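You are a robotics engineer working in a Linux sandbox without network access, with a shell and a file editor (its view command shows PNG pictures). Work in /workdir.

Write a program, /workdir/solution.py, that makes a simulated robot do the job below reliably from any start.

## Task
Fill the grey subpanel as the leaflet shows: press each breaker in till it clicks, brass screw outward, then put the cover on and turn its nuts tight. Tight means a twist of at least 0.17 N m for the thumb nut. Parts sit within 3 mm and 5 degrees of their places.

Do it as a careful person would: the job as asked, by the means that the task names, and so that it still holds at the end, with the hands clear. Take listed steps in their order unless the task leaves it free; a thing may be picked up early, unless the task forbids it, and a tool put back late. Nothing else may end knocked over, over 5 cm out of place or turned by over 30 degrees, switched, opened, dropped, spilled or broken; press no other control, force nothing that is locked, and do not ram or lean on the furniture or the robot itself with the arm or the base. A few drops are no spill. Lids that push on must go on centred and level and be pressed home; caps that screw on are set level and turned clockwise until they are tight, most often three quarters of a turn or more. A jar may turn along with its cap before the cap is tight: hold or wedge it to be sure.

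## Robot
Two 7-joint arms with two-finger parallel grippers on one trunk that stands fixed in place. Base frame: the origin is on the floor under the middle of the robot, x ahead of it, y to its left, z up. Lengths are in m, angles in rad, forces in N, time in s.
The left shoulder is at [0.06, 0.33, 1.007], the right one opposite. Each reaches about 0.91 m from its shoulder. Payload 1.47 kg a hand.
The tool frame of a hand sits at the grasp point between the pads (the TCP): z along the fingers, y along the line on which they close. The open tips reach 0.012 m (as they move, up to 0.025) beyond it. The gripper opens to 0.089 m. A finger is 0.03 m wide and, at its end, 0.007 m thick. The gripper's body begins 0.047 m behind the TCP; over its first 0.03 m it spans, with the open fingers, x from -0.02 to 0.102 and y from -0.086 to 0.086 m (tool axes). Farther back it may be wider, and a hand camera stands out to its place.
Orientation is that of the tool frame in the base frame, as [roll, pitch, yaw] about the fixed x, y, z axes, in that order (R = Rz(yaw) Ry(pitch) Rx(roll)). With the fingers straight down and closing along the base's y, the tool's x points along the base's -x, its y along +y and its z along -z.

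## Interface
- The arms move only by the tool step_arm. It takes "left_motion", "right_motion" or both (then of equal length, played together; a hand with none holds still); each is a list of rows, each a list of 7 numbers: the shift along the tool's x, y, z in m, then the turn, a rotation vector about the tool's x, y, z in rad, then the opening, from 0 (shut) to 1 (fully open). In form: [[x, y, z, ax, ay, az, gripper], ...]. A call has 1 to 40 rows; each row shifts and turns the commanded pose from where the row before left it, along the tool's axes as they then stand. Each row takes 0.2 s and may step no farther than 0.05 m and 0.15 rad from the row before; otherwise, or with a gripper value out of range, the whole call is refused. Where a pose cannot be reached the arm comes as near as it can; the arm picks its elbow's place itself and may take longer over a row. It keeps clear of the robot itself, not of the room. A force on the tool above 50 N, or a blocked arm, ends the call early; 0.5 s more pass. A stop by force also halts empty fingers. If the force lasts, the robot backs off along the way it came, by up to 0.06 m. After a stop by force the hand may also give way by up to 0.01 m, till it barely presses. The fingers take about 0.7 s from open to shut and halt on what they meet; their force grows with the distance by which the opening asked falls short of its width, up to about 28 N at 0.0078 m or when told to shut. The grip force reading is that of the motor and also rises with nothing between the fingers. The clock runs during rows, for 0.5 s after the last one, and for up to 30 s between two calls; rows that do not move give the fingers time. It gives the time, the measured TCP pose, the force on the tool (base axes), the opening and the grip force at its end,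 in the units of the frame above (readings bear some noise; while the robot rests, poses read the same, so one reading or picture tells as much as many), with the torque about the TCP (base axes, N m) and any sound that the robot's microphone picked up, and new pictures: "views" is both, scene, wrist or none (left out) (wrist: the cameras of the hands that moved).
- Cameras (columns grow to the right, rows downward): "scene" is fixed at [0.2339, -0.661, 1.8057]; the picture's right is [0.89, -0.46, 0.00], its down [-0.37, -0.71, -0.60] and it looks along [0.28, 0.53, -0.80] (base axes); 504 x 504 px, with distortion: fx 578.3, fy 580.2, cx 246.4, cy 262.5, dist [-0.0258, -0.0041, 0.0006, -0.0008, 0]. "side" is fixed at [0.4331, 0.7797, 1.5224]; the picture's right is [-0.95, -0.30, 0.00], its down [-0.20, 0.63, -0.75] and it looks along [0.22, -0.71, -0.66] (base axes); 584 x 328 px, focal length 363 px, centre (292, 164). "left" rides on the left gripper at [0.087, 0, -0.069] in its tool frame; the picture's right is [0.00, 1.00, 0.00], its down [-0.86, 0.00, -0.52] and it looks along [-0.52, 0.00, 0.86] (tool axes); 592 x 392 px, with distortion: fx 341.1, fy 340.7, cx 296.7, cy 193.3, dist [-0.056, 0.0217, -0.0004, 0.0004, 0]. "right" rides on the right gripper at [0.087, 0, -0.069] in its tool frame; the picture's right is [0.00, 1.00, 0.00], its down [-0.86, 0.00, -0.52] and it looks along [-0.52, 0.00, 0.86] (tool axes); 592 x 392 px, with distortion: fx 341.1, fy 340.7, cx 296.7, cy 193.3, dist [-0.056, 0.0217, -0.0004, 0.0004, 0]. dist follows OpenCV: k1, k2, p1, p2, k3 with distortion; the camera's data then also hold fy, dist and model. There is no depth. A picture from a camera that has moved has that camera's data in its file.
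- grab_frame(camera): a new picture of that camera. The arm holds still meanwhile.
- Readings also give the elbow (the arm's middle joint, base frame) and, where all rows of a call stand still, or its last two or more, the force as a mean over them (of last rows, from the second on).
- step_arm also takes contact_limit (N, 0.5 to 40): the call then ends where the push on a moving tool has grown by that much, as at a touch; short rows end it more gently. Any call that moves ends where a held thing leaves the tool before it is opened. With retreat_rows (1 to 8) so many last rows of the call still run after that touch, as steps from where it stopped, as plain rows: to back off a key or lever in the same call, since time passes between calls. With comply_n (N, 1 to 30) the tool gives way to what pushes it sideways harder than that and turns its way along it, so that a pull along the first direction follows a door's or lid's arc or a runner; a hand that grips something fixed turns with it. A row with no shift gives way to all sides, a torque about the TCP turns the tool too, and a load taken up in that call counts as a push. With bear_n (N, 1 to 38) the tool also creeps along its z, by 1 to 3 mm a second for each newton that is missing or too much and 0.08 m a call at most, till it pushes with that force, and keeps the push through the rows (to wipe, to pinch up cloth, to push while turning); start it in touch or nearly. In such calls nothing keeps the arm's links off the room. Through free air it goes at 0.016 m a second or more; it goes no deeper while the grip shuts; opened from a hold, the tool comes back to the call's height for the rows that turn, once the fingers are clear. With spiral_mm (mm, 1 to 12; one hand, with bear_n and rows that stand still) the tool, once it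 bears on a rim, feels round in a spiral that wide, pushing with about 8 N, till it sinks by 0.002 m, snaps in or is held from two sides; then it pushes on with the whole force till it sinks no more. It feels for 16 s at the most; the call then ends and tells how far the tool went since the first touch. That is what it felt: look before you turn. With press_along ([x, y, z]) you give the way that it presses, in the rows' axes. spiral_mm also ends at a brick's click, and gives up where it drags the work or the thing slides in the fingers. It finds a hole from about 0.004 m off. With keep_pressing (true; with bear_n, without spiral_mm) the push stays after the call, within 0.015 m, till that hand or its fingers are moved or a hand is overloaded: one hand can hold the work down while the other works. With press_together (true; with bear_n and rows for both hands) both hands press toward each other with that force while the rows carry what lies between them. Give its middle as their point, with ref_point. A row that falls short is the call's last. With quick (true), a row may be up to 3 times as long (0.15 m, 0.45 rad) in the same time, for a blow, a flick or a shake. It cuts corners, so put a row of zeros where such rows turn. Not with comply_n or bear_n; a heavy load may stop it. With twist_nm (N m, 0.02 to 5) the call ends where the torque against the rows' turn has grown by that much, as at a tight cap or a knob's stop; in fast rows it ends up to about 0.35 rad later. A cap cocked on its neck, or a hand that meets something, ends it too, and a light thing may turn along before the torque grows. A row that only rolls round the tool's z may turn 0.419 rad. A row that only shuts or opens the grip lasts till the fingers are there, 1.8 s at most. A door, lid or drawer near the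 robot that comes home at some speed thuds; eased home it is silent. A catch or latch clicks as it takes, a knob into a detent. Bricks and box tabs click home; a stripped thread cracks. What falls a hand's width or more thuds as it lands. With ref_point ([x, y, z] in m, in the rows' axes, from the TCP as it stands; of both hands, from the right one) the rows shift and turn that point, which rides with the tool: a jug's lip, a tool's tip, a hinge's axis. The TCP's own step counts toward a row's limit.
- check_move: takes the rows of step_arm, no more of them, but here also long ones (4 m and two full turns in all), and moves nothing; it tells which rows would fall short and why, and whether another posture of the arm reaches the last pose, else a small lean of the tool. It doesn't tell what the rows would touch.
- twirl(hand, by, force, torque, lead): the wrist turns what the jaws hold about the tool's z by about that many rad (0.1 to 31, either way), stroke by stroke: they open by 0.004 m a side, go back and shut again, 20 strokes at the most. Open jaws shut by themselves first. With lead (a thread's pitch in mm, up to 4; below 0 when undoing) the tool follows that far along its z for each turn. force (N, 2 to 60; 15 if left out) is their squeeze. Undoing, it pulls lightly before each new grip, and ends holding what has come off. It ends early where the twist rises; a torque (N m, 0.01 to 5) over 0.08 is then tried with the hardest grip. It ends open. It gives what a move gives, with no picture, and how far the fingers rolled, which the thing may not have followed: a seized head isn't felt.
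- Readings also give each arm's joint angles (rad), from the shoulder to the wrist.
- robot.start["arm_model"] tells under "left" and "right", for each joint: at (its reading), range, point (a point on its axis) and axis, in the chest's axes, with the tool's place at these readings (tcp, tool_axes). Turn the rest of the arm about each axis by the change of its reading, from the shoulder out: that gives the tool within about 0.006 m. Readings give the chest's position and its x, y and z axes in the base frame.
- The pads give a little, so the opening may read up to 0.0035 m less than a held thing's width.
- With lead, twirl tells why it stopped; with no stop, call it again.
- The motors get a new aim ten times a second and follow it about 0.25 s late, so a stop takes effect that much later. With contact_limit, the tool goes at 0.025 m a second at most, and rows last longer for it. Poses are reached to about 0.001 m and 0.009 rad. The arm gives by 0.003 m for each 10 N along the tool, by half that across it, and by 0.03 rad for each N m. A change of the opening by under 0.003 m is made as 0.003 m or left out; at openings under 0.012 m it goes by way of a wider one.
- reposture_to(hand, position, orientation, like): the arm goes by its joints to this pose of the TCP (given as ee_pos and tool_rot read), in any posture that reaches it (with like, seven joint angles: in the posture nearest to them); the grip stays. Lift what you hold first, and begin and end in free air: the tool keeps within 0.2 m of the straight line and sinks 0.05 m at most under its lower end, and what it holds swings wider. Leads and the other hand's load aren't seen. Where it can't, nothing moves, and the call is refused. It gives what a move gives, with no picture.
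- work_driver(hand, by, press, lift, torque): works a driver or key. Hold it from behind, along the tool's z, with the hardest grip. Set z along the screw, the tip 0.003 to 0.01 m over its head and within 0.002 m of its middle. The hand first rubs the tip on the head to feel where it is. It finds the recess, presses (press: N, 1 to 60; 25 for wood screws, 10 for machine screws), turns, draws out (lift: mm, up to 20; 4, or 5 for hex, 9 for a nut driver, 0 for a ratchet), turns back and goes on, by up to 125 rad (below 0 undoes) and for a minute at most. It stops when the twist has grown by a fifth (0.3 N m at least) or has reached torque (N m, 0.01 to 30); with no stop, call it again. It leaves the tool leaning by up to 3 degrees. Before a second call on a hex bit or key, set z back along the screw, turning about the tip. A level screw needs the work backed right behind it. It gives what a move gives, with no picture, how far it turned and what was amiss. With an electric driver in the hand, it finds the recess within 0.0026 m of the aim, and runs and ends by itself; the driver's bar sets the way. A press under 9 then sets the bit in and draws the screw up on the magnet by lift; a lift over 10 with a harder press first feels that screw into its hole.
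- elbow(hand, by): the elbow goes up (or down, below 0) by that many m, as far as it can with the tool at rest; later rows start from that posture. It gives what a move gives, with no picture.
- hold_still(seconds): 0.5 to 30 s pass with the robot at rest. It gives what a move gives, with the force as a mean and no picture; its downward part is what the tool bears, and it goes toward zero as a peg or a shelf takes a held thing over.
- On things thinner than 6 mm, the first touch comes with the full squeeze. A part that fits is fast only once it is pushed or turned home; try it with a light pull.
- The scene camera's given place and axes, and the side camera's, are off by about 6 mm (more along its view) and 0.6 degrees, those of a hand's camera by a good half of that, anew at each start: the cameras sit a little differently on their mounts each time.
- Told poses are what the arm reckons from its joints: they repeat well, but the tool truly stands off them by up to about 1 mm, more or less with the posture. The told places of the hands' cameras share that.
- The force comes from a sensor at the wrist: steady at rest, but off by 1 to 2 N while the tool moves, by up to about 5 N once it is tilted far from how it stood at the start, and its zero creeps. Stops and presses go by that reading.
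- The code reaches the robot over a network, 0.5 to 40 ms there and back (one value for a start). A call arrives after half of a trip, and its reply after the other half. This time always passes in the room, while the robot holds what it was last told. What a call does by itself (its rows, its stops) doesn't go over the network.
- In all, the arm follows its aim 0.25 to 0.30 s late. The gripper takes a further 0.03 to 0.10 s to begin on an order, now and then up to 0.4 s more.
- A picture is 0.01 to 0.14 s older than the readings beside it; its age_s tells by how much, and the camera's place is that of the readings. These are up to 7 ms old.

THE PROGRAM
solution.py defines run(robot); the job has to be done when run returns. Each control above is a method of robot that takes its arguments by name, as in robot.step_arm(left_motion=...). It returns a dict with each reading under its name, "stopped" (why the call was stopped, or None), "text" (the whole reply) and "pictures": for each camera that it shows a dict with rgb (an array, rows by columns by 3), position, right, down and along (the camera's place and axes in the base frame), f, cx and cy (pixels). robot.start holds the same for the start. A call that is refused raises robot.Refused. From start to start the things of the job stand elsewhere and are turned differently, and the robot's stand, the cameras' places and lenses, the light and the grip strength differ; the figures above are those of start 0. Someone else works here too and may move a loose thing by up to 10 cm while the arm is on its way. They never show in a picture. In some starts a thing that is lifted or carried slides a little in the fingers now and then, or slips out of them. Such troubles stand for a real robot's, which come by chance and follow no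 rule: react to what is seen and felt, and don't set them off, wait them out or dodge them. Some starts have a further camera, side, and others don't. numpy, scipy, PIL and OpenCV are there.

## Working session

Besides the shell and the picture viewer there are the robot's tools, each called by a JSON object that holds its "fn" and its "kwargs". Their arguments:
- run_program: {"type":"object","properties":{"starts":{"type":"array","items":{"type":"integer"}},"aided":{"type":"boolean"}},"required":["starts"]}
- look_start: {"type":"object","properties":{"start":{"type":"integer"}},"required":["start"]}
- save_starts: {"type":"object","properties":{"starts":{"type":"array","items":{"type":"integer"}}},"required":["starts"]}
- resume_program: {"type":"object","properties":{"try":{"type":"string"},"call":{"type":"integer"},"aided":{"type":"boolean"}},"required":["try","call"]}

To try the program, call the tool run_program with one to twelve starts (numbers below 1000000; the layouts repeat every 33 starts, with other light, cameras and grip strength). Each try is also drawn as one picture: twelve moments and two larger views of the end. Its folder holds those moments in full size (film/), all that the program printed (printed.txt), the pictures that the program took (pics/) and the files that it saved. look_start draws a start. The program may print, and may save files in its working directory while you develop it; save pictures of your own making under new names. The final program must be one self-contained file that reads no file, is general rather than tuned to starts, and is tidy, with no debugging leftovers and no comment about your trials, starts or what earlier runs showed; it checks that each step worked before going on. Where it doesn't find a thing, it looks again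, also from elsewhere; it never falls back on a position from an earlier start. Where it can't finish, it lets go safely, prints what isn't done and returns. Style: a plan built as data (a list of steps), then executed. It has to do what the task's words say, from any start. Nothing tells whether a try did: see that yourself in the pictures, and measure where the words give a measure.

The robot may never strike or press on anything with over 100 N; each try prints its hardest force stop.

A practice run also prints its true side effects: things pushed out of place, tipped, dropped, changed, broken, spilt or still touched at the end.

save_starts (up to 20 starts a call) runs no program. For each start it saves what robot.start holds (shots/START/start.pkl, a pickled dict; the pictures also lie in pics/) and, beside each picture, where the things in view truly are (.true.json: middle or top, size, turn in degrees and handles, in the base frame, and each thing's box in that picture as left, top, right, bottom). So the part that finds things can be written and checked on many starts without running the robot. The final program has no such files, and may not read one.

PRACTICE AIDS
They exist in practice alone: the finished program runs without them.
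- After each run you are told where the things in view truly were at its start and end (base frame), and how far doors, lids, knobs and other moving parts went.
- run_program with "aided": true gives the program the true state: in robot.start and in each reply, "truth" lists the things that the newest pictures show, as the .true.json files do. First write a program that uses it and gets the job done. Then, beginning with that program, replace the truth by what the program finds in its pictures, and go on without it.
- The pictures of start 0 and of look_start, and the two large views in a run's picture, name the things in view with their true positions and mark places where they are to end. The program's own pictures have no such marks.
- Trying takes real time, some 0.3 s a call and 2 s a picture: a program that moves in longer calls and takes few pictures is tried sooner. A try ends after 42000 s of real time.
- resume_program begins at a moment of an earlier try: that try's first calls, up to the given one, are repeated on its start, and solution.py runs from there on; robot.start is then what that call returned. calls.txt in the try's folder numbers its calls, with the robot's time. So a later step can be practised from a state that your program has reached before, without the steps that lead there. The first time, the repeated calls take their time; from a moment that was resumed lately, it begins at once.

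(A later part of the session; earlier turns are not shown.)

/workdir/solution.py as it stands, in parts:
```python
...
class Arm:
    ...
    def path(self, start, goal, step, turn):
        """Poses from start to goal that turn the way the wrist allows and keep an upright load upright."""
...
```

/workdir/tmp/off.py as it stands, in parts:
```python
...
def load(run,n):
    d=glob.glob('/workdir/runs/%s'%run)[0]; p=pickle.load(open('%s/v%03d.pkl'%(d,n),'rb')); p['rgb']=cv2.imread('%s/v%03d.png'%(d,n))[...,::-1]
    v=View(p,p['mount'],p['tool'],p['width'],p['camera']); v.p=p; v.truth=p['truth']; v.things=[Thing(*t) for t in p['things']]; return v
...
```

View /workdir/tmp/a.png

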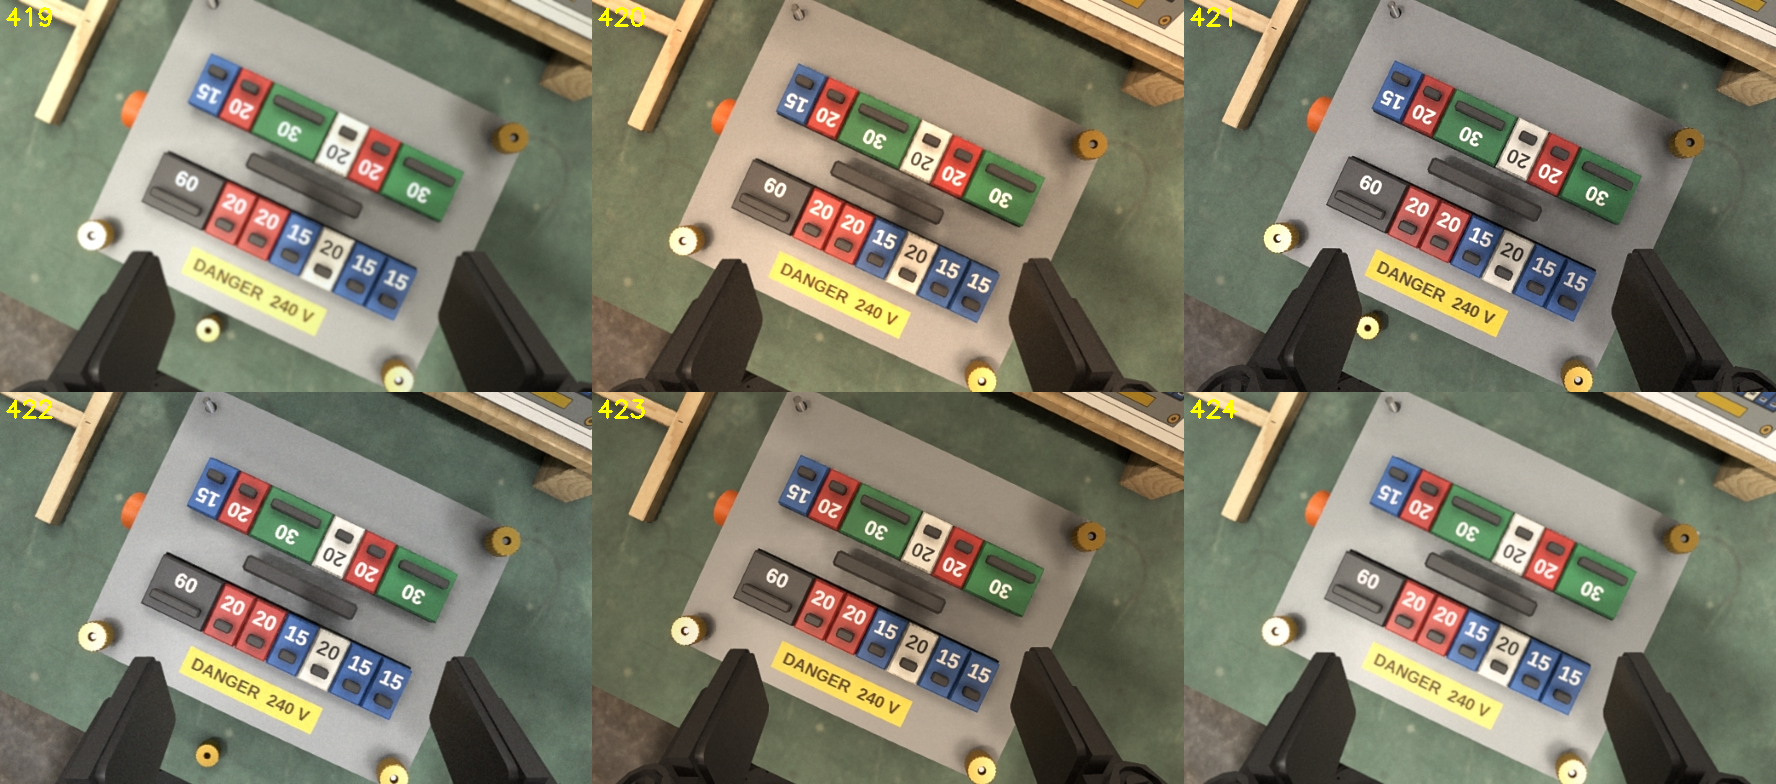

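{"fn": "run_program", "kwargs": {"starts": [425,426,427,428,429,430], "aided": false}}

```text
start 425: the program ran to its end; ended at 2139 s after 1303 calls; force stops 0; side effects: none; picture: runs/040_start425/film.png
truly, at the start (base frame, m): main breaker middle [0.594, 0.278, 0.776], turned -99.0 degrees; red breaker middle [0.831, -0.234, 0.775], turned -57.0 degrees; red breaker middle [0.808, -0.353, 0.775], turned -114.0 degrees; blue breaker middle [0.721, -0.213, 0.775], turned -91.0 degrees; white breaker middle [0.696, -0.391, 0.775], turned -91.0 degrees; blue breaker middle [0.692, -0.288, 0.775], turned -87.0 degrees; blue breaker middle [0.563, -0.314, 0.775], turned -86.0 degrees; blue breaker middle [0.617, -0.447, 0.775], turned -95.0 degrees; red breaker middle [0.563, -0.198, 0.775], turned -120.0 degrees; double breaker middle [0.566, 0.145, 0.776], turned -65.0 degrees; white breaker middle [0.586, -0.381, 0.775], turned -60.0 degrees; red breaker middle [0.593, -0.257, 0.775], turned -90.0 degrees; double breaker middle [0.578, 0.379, 0.776], turned -110.0 degrees; panel cover middle [0.77, 0.302, 0.767], turned -90.0 degrees; thumb nut middle [0.572, 0.058, 0.747], turned -84.0 degrees; thumb nut middle [0.545, 0.0, 0.747], turned -85.0 degrees
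truly, at the end (base frame, m): main breaker middle [0.676, 0.056, 0.786], turned -90.0 degrees; red breaker middle [0.676, 0.018, 0.786], turned -90.0 degrees; red breaker middle [0.675, -0.008, 0.786], turned -90.0 degrees; blue breaker middle [0.675, -0.084, 0.786], turned -90.0 degrees; white breaker middle [0.675, -0.058, 0.786], turned -90.0 degrees; blue breaker middle [0.675, -0.033, 0.786], turned -90.0 degrees; blue breaker middle [0.755, 0.069, 0.786], turned 90.0 degrees; blue breaker middle [0.675, -0.109, 0.786], turned -90.0 degrees; red breaker middle [0.755, 0.043, 0.786], turned 90.0 degrees; double breaker middle [0.755, 0.005, 0.786], turned 90.0 degrees; white breaker middle [0.754, -0.033, 0.786], turned 90.0 degrees; red breaker middle [0.754, -0.058, 0.786], turned 90.0 degrees; double breaker middle [0.754, -0.097, 0.786], turned 90.0 degrees; panel cover middle [0.716, -0.02, 0.816], turned -90.0 degrees; thumb nut middle [0.81, 0.1, 0.813], turned -86.0 degrees; thumb nut middle [0.62, 0.1, 0.813], turned -78.0 degrees
press the red breaker into slot 3 of the near row: the red does not sit on its seat
The subpanel is filled and closed.

start 426: the program ran to its end; ended at 2258 s after 1380 calls; force stops 0; side effects: none; picture: runs/040_start426/film.png
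truly, at the start (base frame, m): main breaker middle [0.558, 0.301, 0.776], turned -88.0 degrees; red breaker middle [0.792, -0.3, 0.775], turned -93.0 degrees; red breaker middle [0.767, -0.437, 0.775], turned -126.0 degrees; blue breaker middle [0.811, -0.214, 0.775], turned -82.0 degrees; white breaker middle [0.748, -0.353, 0.775], turned -82.0 degrees; blue breaker middle [0.688, -0.236, 0.775], turned -86.0 degrees; blue breaker middle [0.578, -0.321, 0.775], turned -92.0 degrees; blue breaker middle [0.652, -0.454, 0.775], turned -100.0 degrees; red breaker middle [0.62, -0.187, 0.775], turned -88.0 degrees; double breaker middle [0.571, 0.201, 0.776], turned -75.0 degrees; white breaker middle [0.61, -0.392, 0.775], turned -104.0 degrees; red breaker middle [0.578, -0.272, 0.775], turned -97.0 degrees; double breaker middle [0.579, 0.376, 0.776], turned -92.0 degrees; panel cover middle [0.77, 0.302, 0.767], turned -90.0 degrees; thumb nut middle [0.561, 0.113, 0.747], turned -70.0 degrees; thumb nut middle [0.557, 0.022, 0.747], turned -74.0 degrees
truly, at the end (base frame, m): main breaker middle [0.676, 0.056, 0.786], turned -90.0 degrees; red breaker middle [0.754, -0.058, 0.786], turned 90.0 degrees; red breaker middle [0.676, 0.018, 0.786], turned -90.0 degrees; blue breaker middle [0.675, -0.084, 0.786], turned -90.0 degrees; white breaker middle [0.754, -0.033, 0.786], turned 90.0 degrees; blue breaker middle [0.675, -0.033, 0.786], turned -90.0 degrees; blue breaker middle [0.755, 0.069, 0.786], turned 90.0 degrees; blue breaker middle [0.675, -0.109, 0.786], turned -90.0 degrees; red breaker middle [0.675, -0.008, 0.786], turned -90.0 degrees; double breaker middle [0.755, 0.005, 0.786], turned 90.0 degrees; white breaker middle [0.675, -0.058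, 0.786], turned -90.0 degrees; red breaker middle [0.755, 0.043, 0.786], turned 90.0 degrees; double breaker middle [0.754, -0.097, 0.786], turned 90.0 degrees; panel cover middle [0.716, -0.021, 0.816], turned -90.0 degrees; thumb nut middle [0.62, 0.1, 0.813], turned -86.0 degrees; thumb nut middle [0.81, 0.1, 0.813], turned -68.0 degrees
press the blue breaker into slot 5 of the near row: the blue slipped from the fingers
The subpanel is filled and closed.

start 427: the program ran to its end; ended at 2358 s after 1395 calls; force stops 0; side effects: none; picture: runs/040_start427/film.png
truly, at the start (base frame, m): main breaker middle [0.597, 0.275, 0.776], turned -88.0 degrees; red breaker middle [0.801, -0.278, 0.775], turned -118.0 degrees; red breaker middle [0.692, -0.426, 0.775], turned -55.0 degrees; blue breaker middle [0.762, -0.207, 0.775], turned -90.0 degrees; white breaker middle [0.719, -0.349, 0.775], turned -98.0 degrees; blue breaker middle [0.705, -0.284, 0.775], turned -87.0 degrees; blue breaker middle [0.609, -0.307, 0.775], turned -93.0 degrees; blue breaker middle [0.574, -0.426, 0.775], turned -92.0 degrees; red breaker middle [0.574, -0.199, 0.775], turned -76.0 degrees; double breaker middle [0.563, 0.158, 0.776], turned -92.0 degrees; white breaker middle [0.555, -0.375, 0.775], turned -88.0 degrees; red breaker middle [0.571, -0.251, 0.775], turned -88.0 degrees; double breaker middle [0.567, 0.37, 0.776], turned -96.0 degrees; panel cover middle [0.77, 0.302, 0.767], turned -90.0 degrees; thumb nut middle [0.564, 0.076, 0.747], turned -76.0 degrees; thumb nut middle [0.542, -0.011, 0.747], turned -62.0 degrees
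truly, at the end (base frame, m): main breaker middle [0.676, 0.056, 0.786], turned -90.0 degrees; red breaker middle [0.676, 0.018, 0.786], turned -90.0 degrees; red breaker middle [0.754, -0.058, 0.786], turned 90.0 degrees; blue breaker middle [0.675, -0.033, 0.786], turned -90.0 degrees; white breaker middle [0.754, -0.033, 0.786], turned 90.0 degrees; blue breaker middle [0.755, 0.069, 0.786], turned 90.0 degrees; blue breaker middle [0.675, -0.109, 0.786], turned -90.0 degrees; blue breaker middle [0.675, -0.084, 0.786], turned -90.0 degrees; red breaker middle [0.755, 0.043, 0.786], turned 90.0 degrees; double breaker middle [0.755, 0.005, 0.786], turned 90.0 degrees; white breaker middle [0.675, -0.058, 0.786], turned -90.0 degrees; red breaker middle [0.675, -0.008, 0.786], turned -90.0 degrees; double breaker middle [0.754, -0.097, 0.786], turned 90.0 degrees; panel cover middle [0.715, -0.02, 0.816], turned -90.0 degrees; thumb nut middle [0.81, 0.1, 0.813], turned -64.0 degrees; thumb nut middle [0.62, 0.1, 0.813], turned -45.0 degrees
find the parts: not yet seen: {'blue': 1}
press the main breaker into slot 1 of the near row: the main slipped from the fingers
press the red breaker into slot 2 of the far row: the red slipped from the fingers
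The subpanel is filled and closed.

start 428: the program ran to its end; ended at 3128 s after 1742 calls; force stops 0; side effects: none; picture: runs/040_start428/film.png
truly, at the start (base frame, m): main breaker middle [0.594, 0.294, 0.776], turned -93.0 degrees; red breaker middle [0.691, -0.31, 0.775], turned -84.0 degrees; red breaker middle [0.838, -0.348, 0.775], turned -54.0 degrees; blue breaker middle [0.718, -0.188, 0.775], turned -88.0 degrees; white breaker middle [0.736, -0.395, 0.775], turned -119.0 degrees; blue breaker middle [0.803, -0.268, 0.775], turned -113.0 degrees; blue breaker middle [0.598, -0.302, 0.775], turned -88.0 degrees; blue breaker middle [0.614, -0.453, 0.775], turned -103.0 degrees; red breaker middle [0.582, -0.188, 0.775], turned -120.0 degrees; double breaker middle [0.578, 0.188, 0.776], turned -90.0 degrees; white breaker middle [0.567, -0.394, 0.775], turned -103.0 degrees; red breaker middle [0.595, -0.255, 0.775], turned -90.0 degrees; double breaker middle [0.575, 0.384, 0.776], turned -71.0 degrees; panel cover middle [0.77, 0.302, 0.767], turned -90.0 degrees; thumb nut middle [0.553, 0.101, 0.747], turned -79.0 degrees; thumb nut middle [0.548, 0.048, 0.747], turned -91.0 degrees
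truly, at the end (base frame, m): main breaker middle [0.676, 0.056, 0.786], turned -90.0 degrees; red breaker middle [0.754, -0.058, 0.786], turned 90.0 degrees; red breaker middle [0.676, 0.018, 0.786], turned -90.0 degrees; blue breaker middle [0.675, -0.033, 0.786], turned -90.0 degrees; white breaker middle [0.675, -0.058, 0.786], turned -90.0 degrees; blue breaker middle [0.675, -0.109, 0.786], turned -90.0 degrees; blue breaker middle [0.755, 0.069, 0.786], turned 90.0 degrees; blue breaker middle [0.675, -0.084, 0.786], turned -90.0 degrees; red breaker middle [0.755, 0.043, 0.786], turned 90.0 degrees; double breaker middle [0.755, 0.005, 0.786], turned 90.0 degrees; white breaker middle [0.754, -0.033, 0.786], turned 90.0 degrees; red breaker middle [0.675, -0.008, 0.786], turned -90.0 degrees; double breaker middle [0.754, -0.097, 0.786], turned 90.0 degrees; panel cover middle [0.716, -0.02, 0.816], turned -90.0 degrees; thumb nut middle [0.62, 0.1, 0.813], turned -113.0 degrees; thumb nut middle [0.62, -0.14, 0.813], turned -123.0 degrees
press the double breaker into slot 7 of the far row: the double slipped from the fingers
press the red breaker into slot 6 of the far row: the red does not sit on its seat
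press the red breaker into slot 4 of the near row: the red slipped from the fingers
press the blue breaker into slot 8 of the near row: the blue slipped from the fingers
press the blue breaker into slot 8 of the near row: the blue slipped from the fingers
press the white breaker into slot 5 of the far row: the white slipped from the fingers
turn nut 1 tight: the nut slipped from the fingers
turn nut 4 tight: the nut did not stay where it was put
The subpanel is filled and closed.

start 429: the program ran to its end; ended at 2570 s after 1529 calls; force stops 0; side effects: none; picture: runs/040_start429/film.png
truly, at the start (base frame, m): main breaker middle [0.583, 0.282, 0.776], turned -87.0 degrees; red breaker middle [0.689, -0.301, 0.775], turned -90.0 degrees; red breaker middle [0.822, -0.309, 0.775], turned -81.0 degrees; blue breaker middle [0.76, -0.204, 0.775], turned -92.0 degrees; white breaker middle [0.734, -0.368, 0.775], turned -87.0 degrees; blue breaker middle [0.802, -0.257, 0.775], turned -83.0 degrees; blue breaker middle [0.563, -0.304, 0.775], turned -101.0 degrees; blue breaker middle [0.657, -0.46, 0.775], turned -99.0 degrees; red breaker middle [0.63, -0.189, 0.775], turned -94.0 degrees; double breaker middle [0.58, 0.187, 0.776], turned -127.0 degrees; white breaker middle [0.6, -0.366, 0.775], turned -95.0 degrees; red breaker middle [0.605, -0.249, 0.775], turned -92.0 degrees; double breaker middle [0.563, 0.383, 0.776], turned -97.0 degrees; panel cover middle [0.77, 0.302, 0.767], turned -90.0 degrees; thumb nut middle [0.538, 0.06, 0.747], turned -102.0 degrees; thumb nut middle [0.551, 0.018, 0.747], turned -91.0 degrees
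truly, at the end (base frame, m): main breaker middle [0.676, 0.056, 0.786], turned -90.0 degrees; red breaker middle [0.676, 0.018, 0.786], turned -90.0 degrees; red breaker middle [0.675, -0.008, 0.786], turned -90.0 degrees; blue breaker middle [0.675, -0.109, 0.786], turned -90.0 degrees; white breaker middle [0.754, -0.033, 0.786], turned 90.0 degrees; blue breaker middle [0.675, -0.033, 0.786], turned -90.0 degrees; blue breaker middle [0.755, 0.069, 0.786], turned 90.0 degrees; blue breaker middle [0.675, -0.084, 0.786], turned -90.0 degrees; red breaker middle [0.754, -0.058, 0.786], turned 90.0 degrees; double breaker middle [0.755, 0.005, 0.786], turned 90.0 degrees; white breaker middle [0.675, -0.058, 0.786], turned -90.0 degrees; red breaker middle [0.755, 0.043, 0.786], turned 90.0 degrees; double breaker middle [0.754, -0.097, 0.786], turned 90.0 degrees; panel cover middle [0.715, -0.021, 0.816], turned -90.0 degrees; thumb nut middle [0.62, 0.1, 0.813], turned -113.0 degrees; thumb nut middle [0.62, -0.14, 0.813], turned -124.0 degrees
press the red breaker into slot 3 of the near row: the red does not sit on its seat
press the red breaker into slot 3 of the near row: no red is to be seen
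press the blue breaker into slot 5 of the near row: the blue does not sit on its seat
The subpanel is filled and closed.

start 430: the program ran to its end; ended at 2331 s after 1382 calls; force stops 0; side effects: none; picture: runs/040_start430/film.png
truly, at the start (base frame, m): main breaker middle [0.577, 0.276, 0.776], turned -78.0 degrees; red breaker middle [0.827, -0.3, 0.775], turned -103.0 degrees; red breaker middle [0.778, -0.422, 0.775], turned -106.0 degrees; blue breaker middle [0.731, -0.201, 0.775], turned -103.0 degrees; white breaker middle [0.785, -0.36, 0.775], turned -80.0 degrees; blue breaker middle [0.711, -0.295, 0.775], turned -125.0 degrees; blue breaker middle [0.588, -0.311, 0.775], turned -86.0 degrees; blue breaker middle [0.672, -0.43, 0.775], turned -86.0 degrees; red breaker middle [0.579, -0.185, 0.775], turned -118.0 degrees; double breaker middle [0.584, 0.183, 0.776], turned -78.0 degrees; white breaker middle [0.672, -0.371, 0.775], turned -81.0 degrees; red breaker middle [0.597, -0.251, 0.775], turned -93.0 degrees; double breaker middle [0.588, 0.363, 0.776], turned -78.0 degrees; panel cover middle [0.77, 0.302, 0.767], turned -90.0 degrees; thumb nut middle [0.563, 0.098, 0.747], turned -75.0 degrees; thumb nut middle [0.56, 0.004, 0.747], turned -106.0 degrees
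truly, at the end (base frame, m): main breaker middle [0.676, 0.056, 0.786], turned -90.0 degrees; red breaker middle [0.676, 0.018, 0.786], turned -90.0 degrees; red breaker middle [0.675, -0.008, 0.786], turned -90.0 degrees; blue breaker middle [0.675, -0.033, 0.786], turned -90.0 degrees; white breaker middle [0.675, -0.058, 0.786], turned -90.0 degrees; blue breaker middle [0.755, 0.069, 0.786], turned 90.0 degrees; blue breaker middle [0.675, -0.109, 0.786], turned -90.0 degrees; blue breaker middle [0.675, -0.084, 0.786], turned -90.0 degrees; red breaker middle [0.755, 0.043, 0.786], turned 90.0 degrees; double breaker middle [0.755, 0.005, 0.786], turned 90.0 degrees; white breaker middle [0.754, -0.033, 0.786], turned 90.0 degrees; red breaker middle [0.754, -0.058, 0.786], turned 90.0 degrees; double breaker middle [0.754, -0.097, 0.786], turned 90.0 degrees; panel cover middle [0.715, -0.022, 0.816], turned -90.0 degrees; thumb nut middle [0.62, 0.1, 0.813], turned -87.0 degrees; thumb nut middle [0.62, -0.14, 0.813], turned -135.0 degrees
press the red breaker into slot 6 of the far row: the red slipped from the fingers
press the blue breaker into slot 1 of the far row: the blue slipped from the fingers
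press the blue breaker into slot 1 of the far row: the blue slipped from the fingers
put the cover on: the cover does not sit on its seat
The subpanel is filled and closed.
```

```bash
cd /workdir && md5sum solution.py runs/039_start419/solution.py runs/040_start430/solution.py && cat > tmp/endsheet.py <<'E'
import sys,glob,os,cv2,json,numpy as np
ims=[]
for d in sys.argv[1:]:
    fs=sorted((f for f in glob.glob(d+'/pics/*.png') if 'left' in f or 'right' in f),key=lambda f:int(os.path.basename(f).split('_')[0]))
    def miss(f):
        j=json.load(open(f[:-3]+'json')); return np.linalg.norm(np.array(j['position'])+0.26*np.array(j['along'])-[0.715,-0.02,0.8025])
    for f in ([f for f in fs if miss(f)<0.02][-1],fs[-2]):
        im=cv2.imread(f); cv2.putText(im,d.split('start')[-1],(5,25),0,0.8,(0,255,255),2); ims.append(im)
while len(ims)%4: ims.append(ims[0]*0)
cv2.imwrite('/workdir/tmp/a.png',cv2.resize(np.vstack([np.hstack(ims[i:i+4]) for i in range(0,len(ims),4)]),None,fx=.8,fy=.8,interpolation=cv2.INTER_AREA))
E
python tmp/endsheet.py runs/040_start*; cat runs/039_start*/printed.txt runs/040_start*/printed.txt | sed 's/^[^:]*: //; s/the \(red\|blue\|white\|double\|main\) /the breaker /' | sort | uniq -c | sort -rn; grep -l slipped runs/0{39,40}_start*/printed.txt | wc -l
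```

```text
e9945de3faad3f7c0efe318123647107  solution.py
e9945de3faad3f7c0efe318123647107  runs/039_start419/solution.py
e9945de3faad3f7c0efe318123647107  runs/040_start430/solution.py
     20 the breaker slipped from the fingers
     12 The subpanel is filled and closed.
      8 the breaker does not sit on its seat
      2 things do not lie as they did
      2 the nut slipped from the fingers
      2 the fingers met something
      1 the right arm fell short
      1 the nut did not stay where it was put
      1 the cover does not sit on its seat
      1 not yet seen: {'blue': 1}
      1 no red is to be seen
8
```

View /workdir/tmp/a.png

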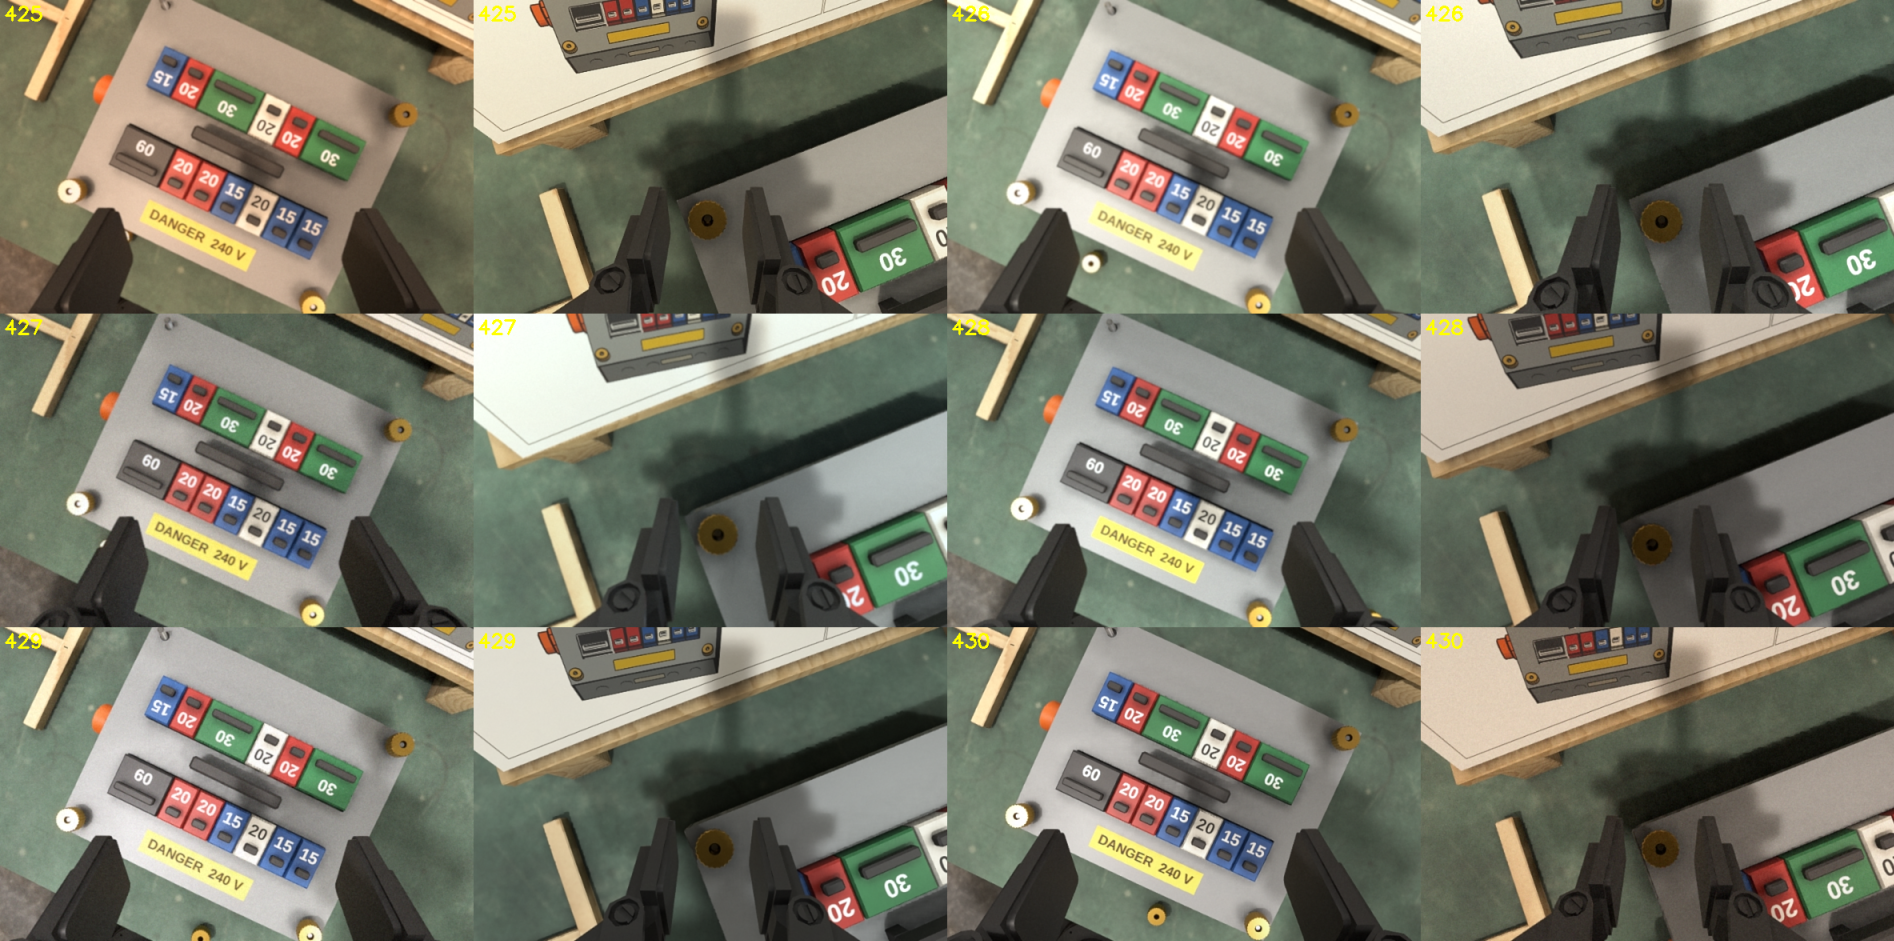

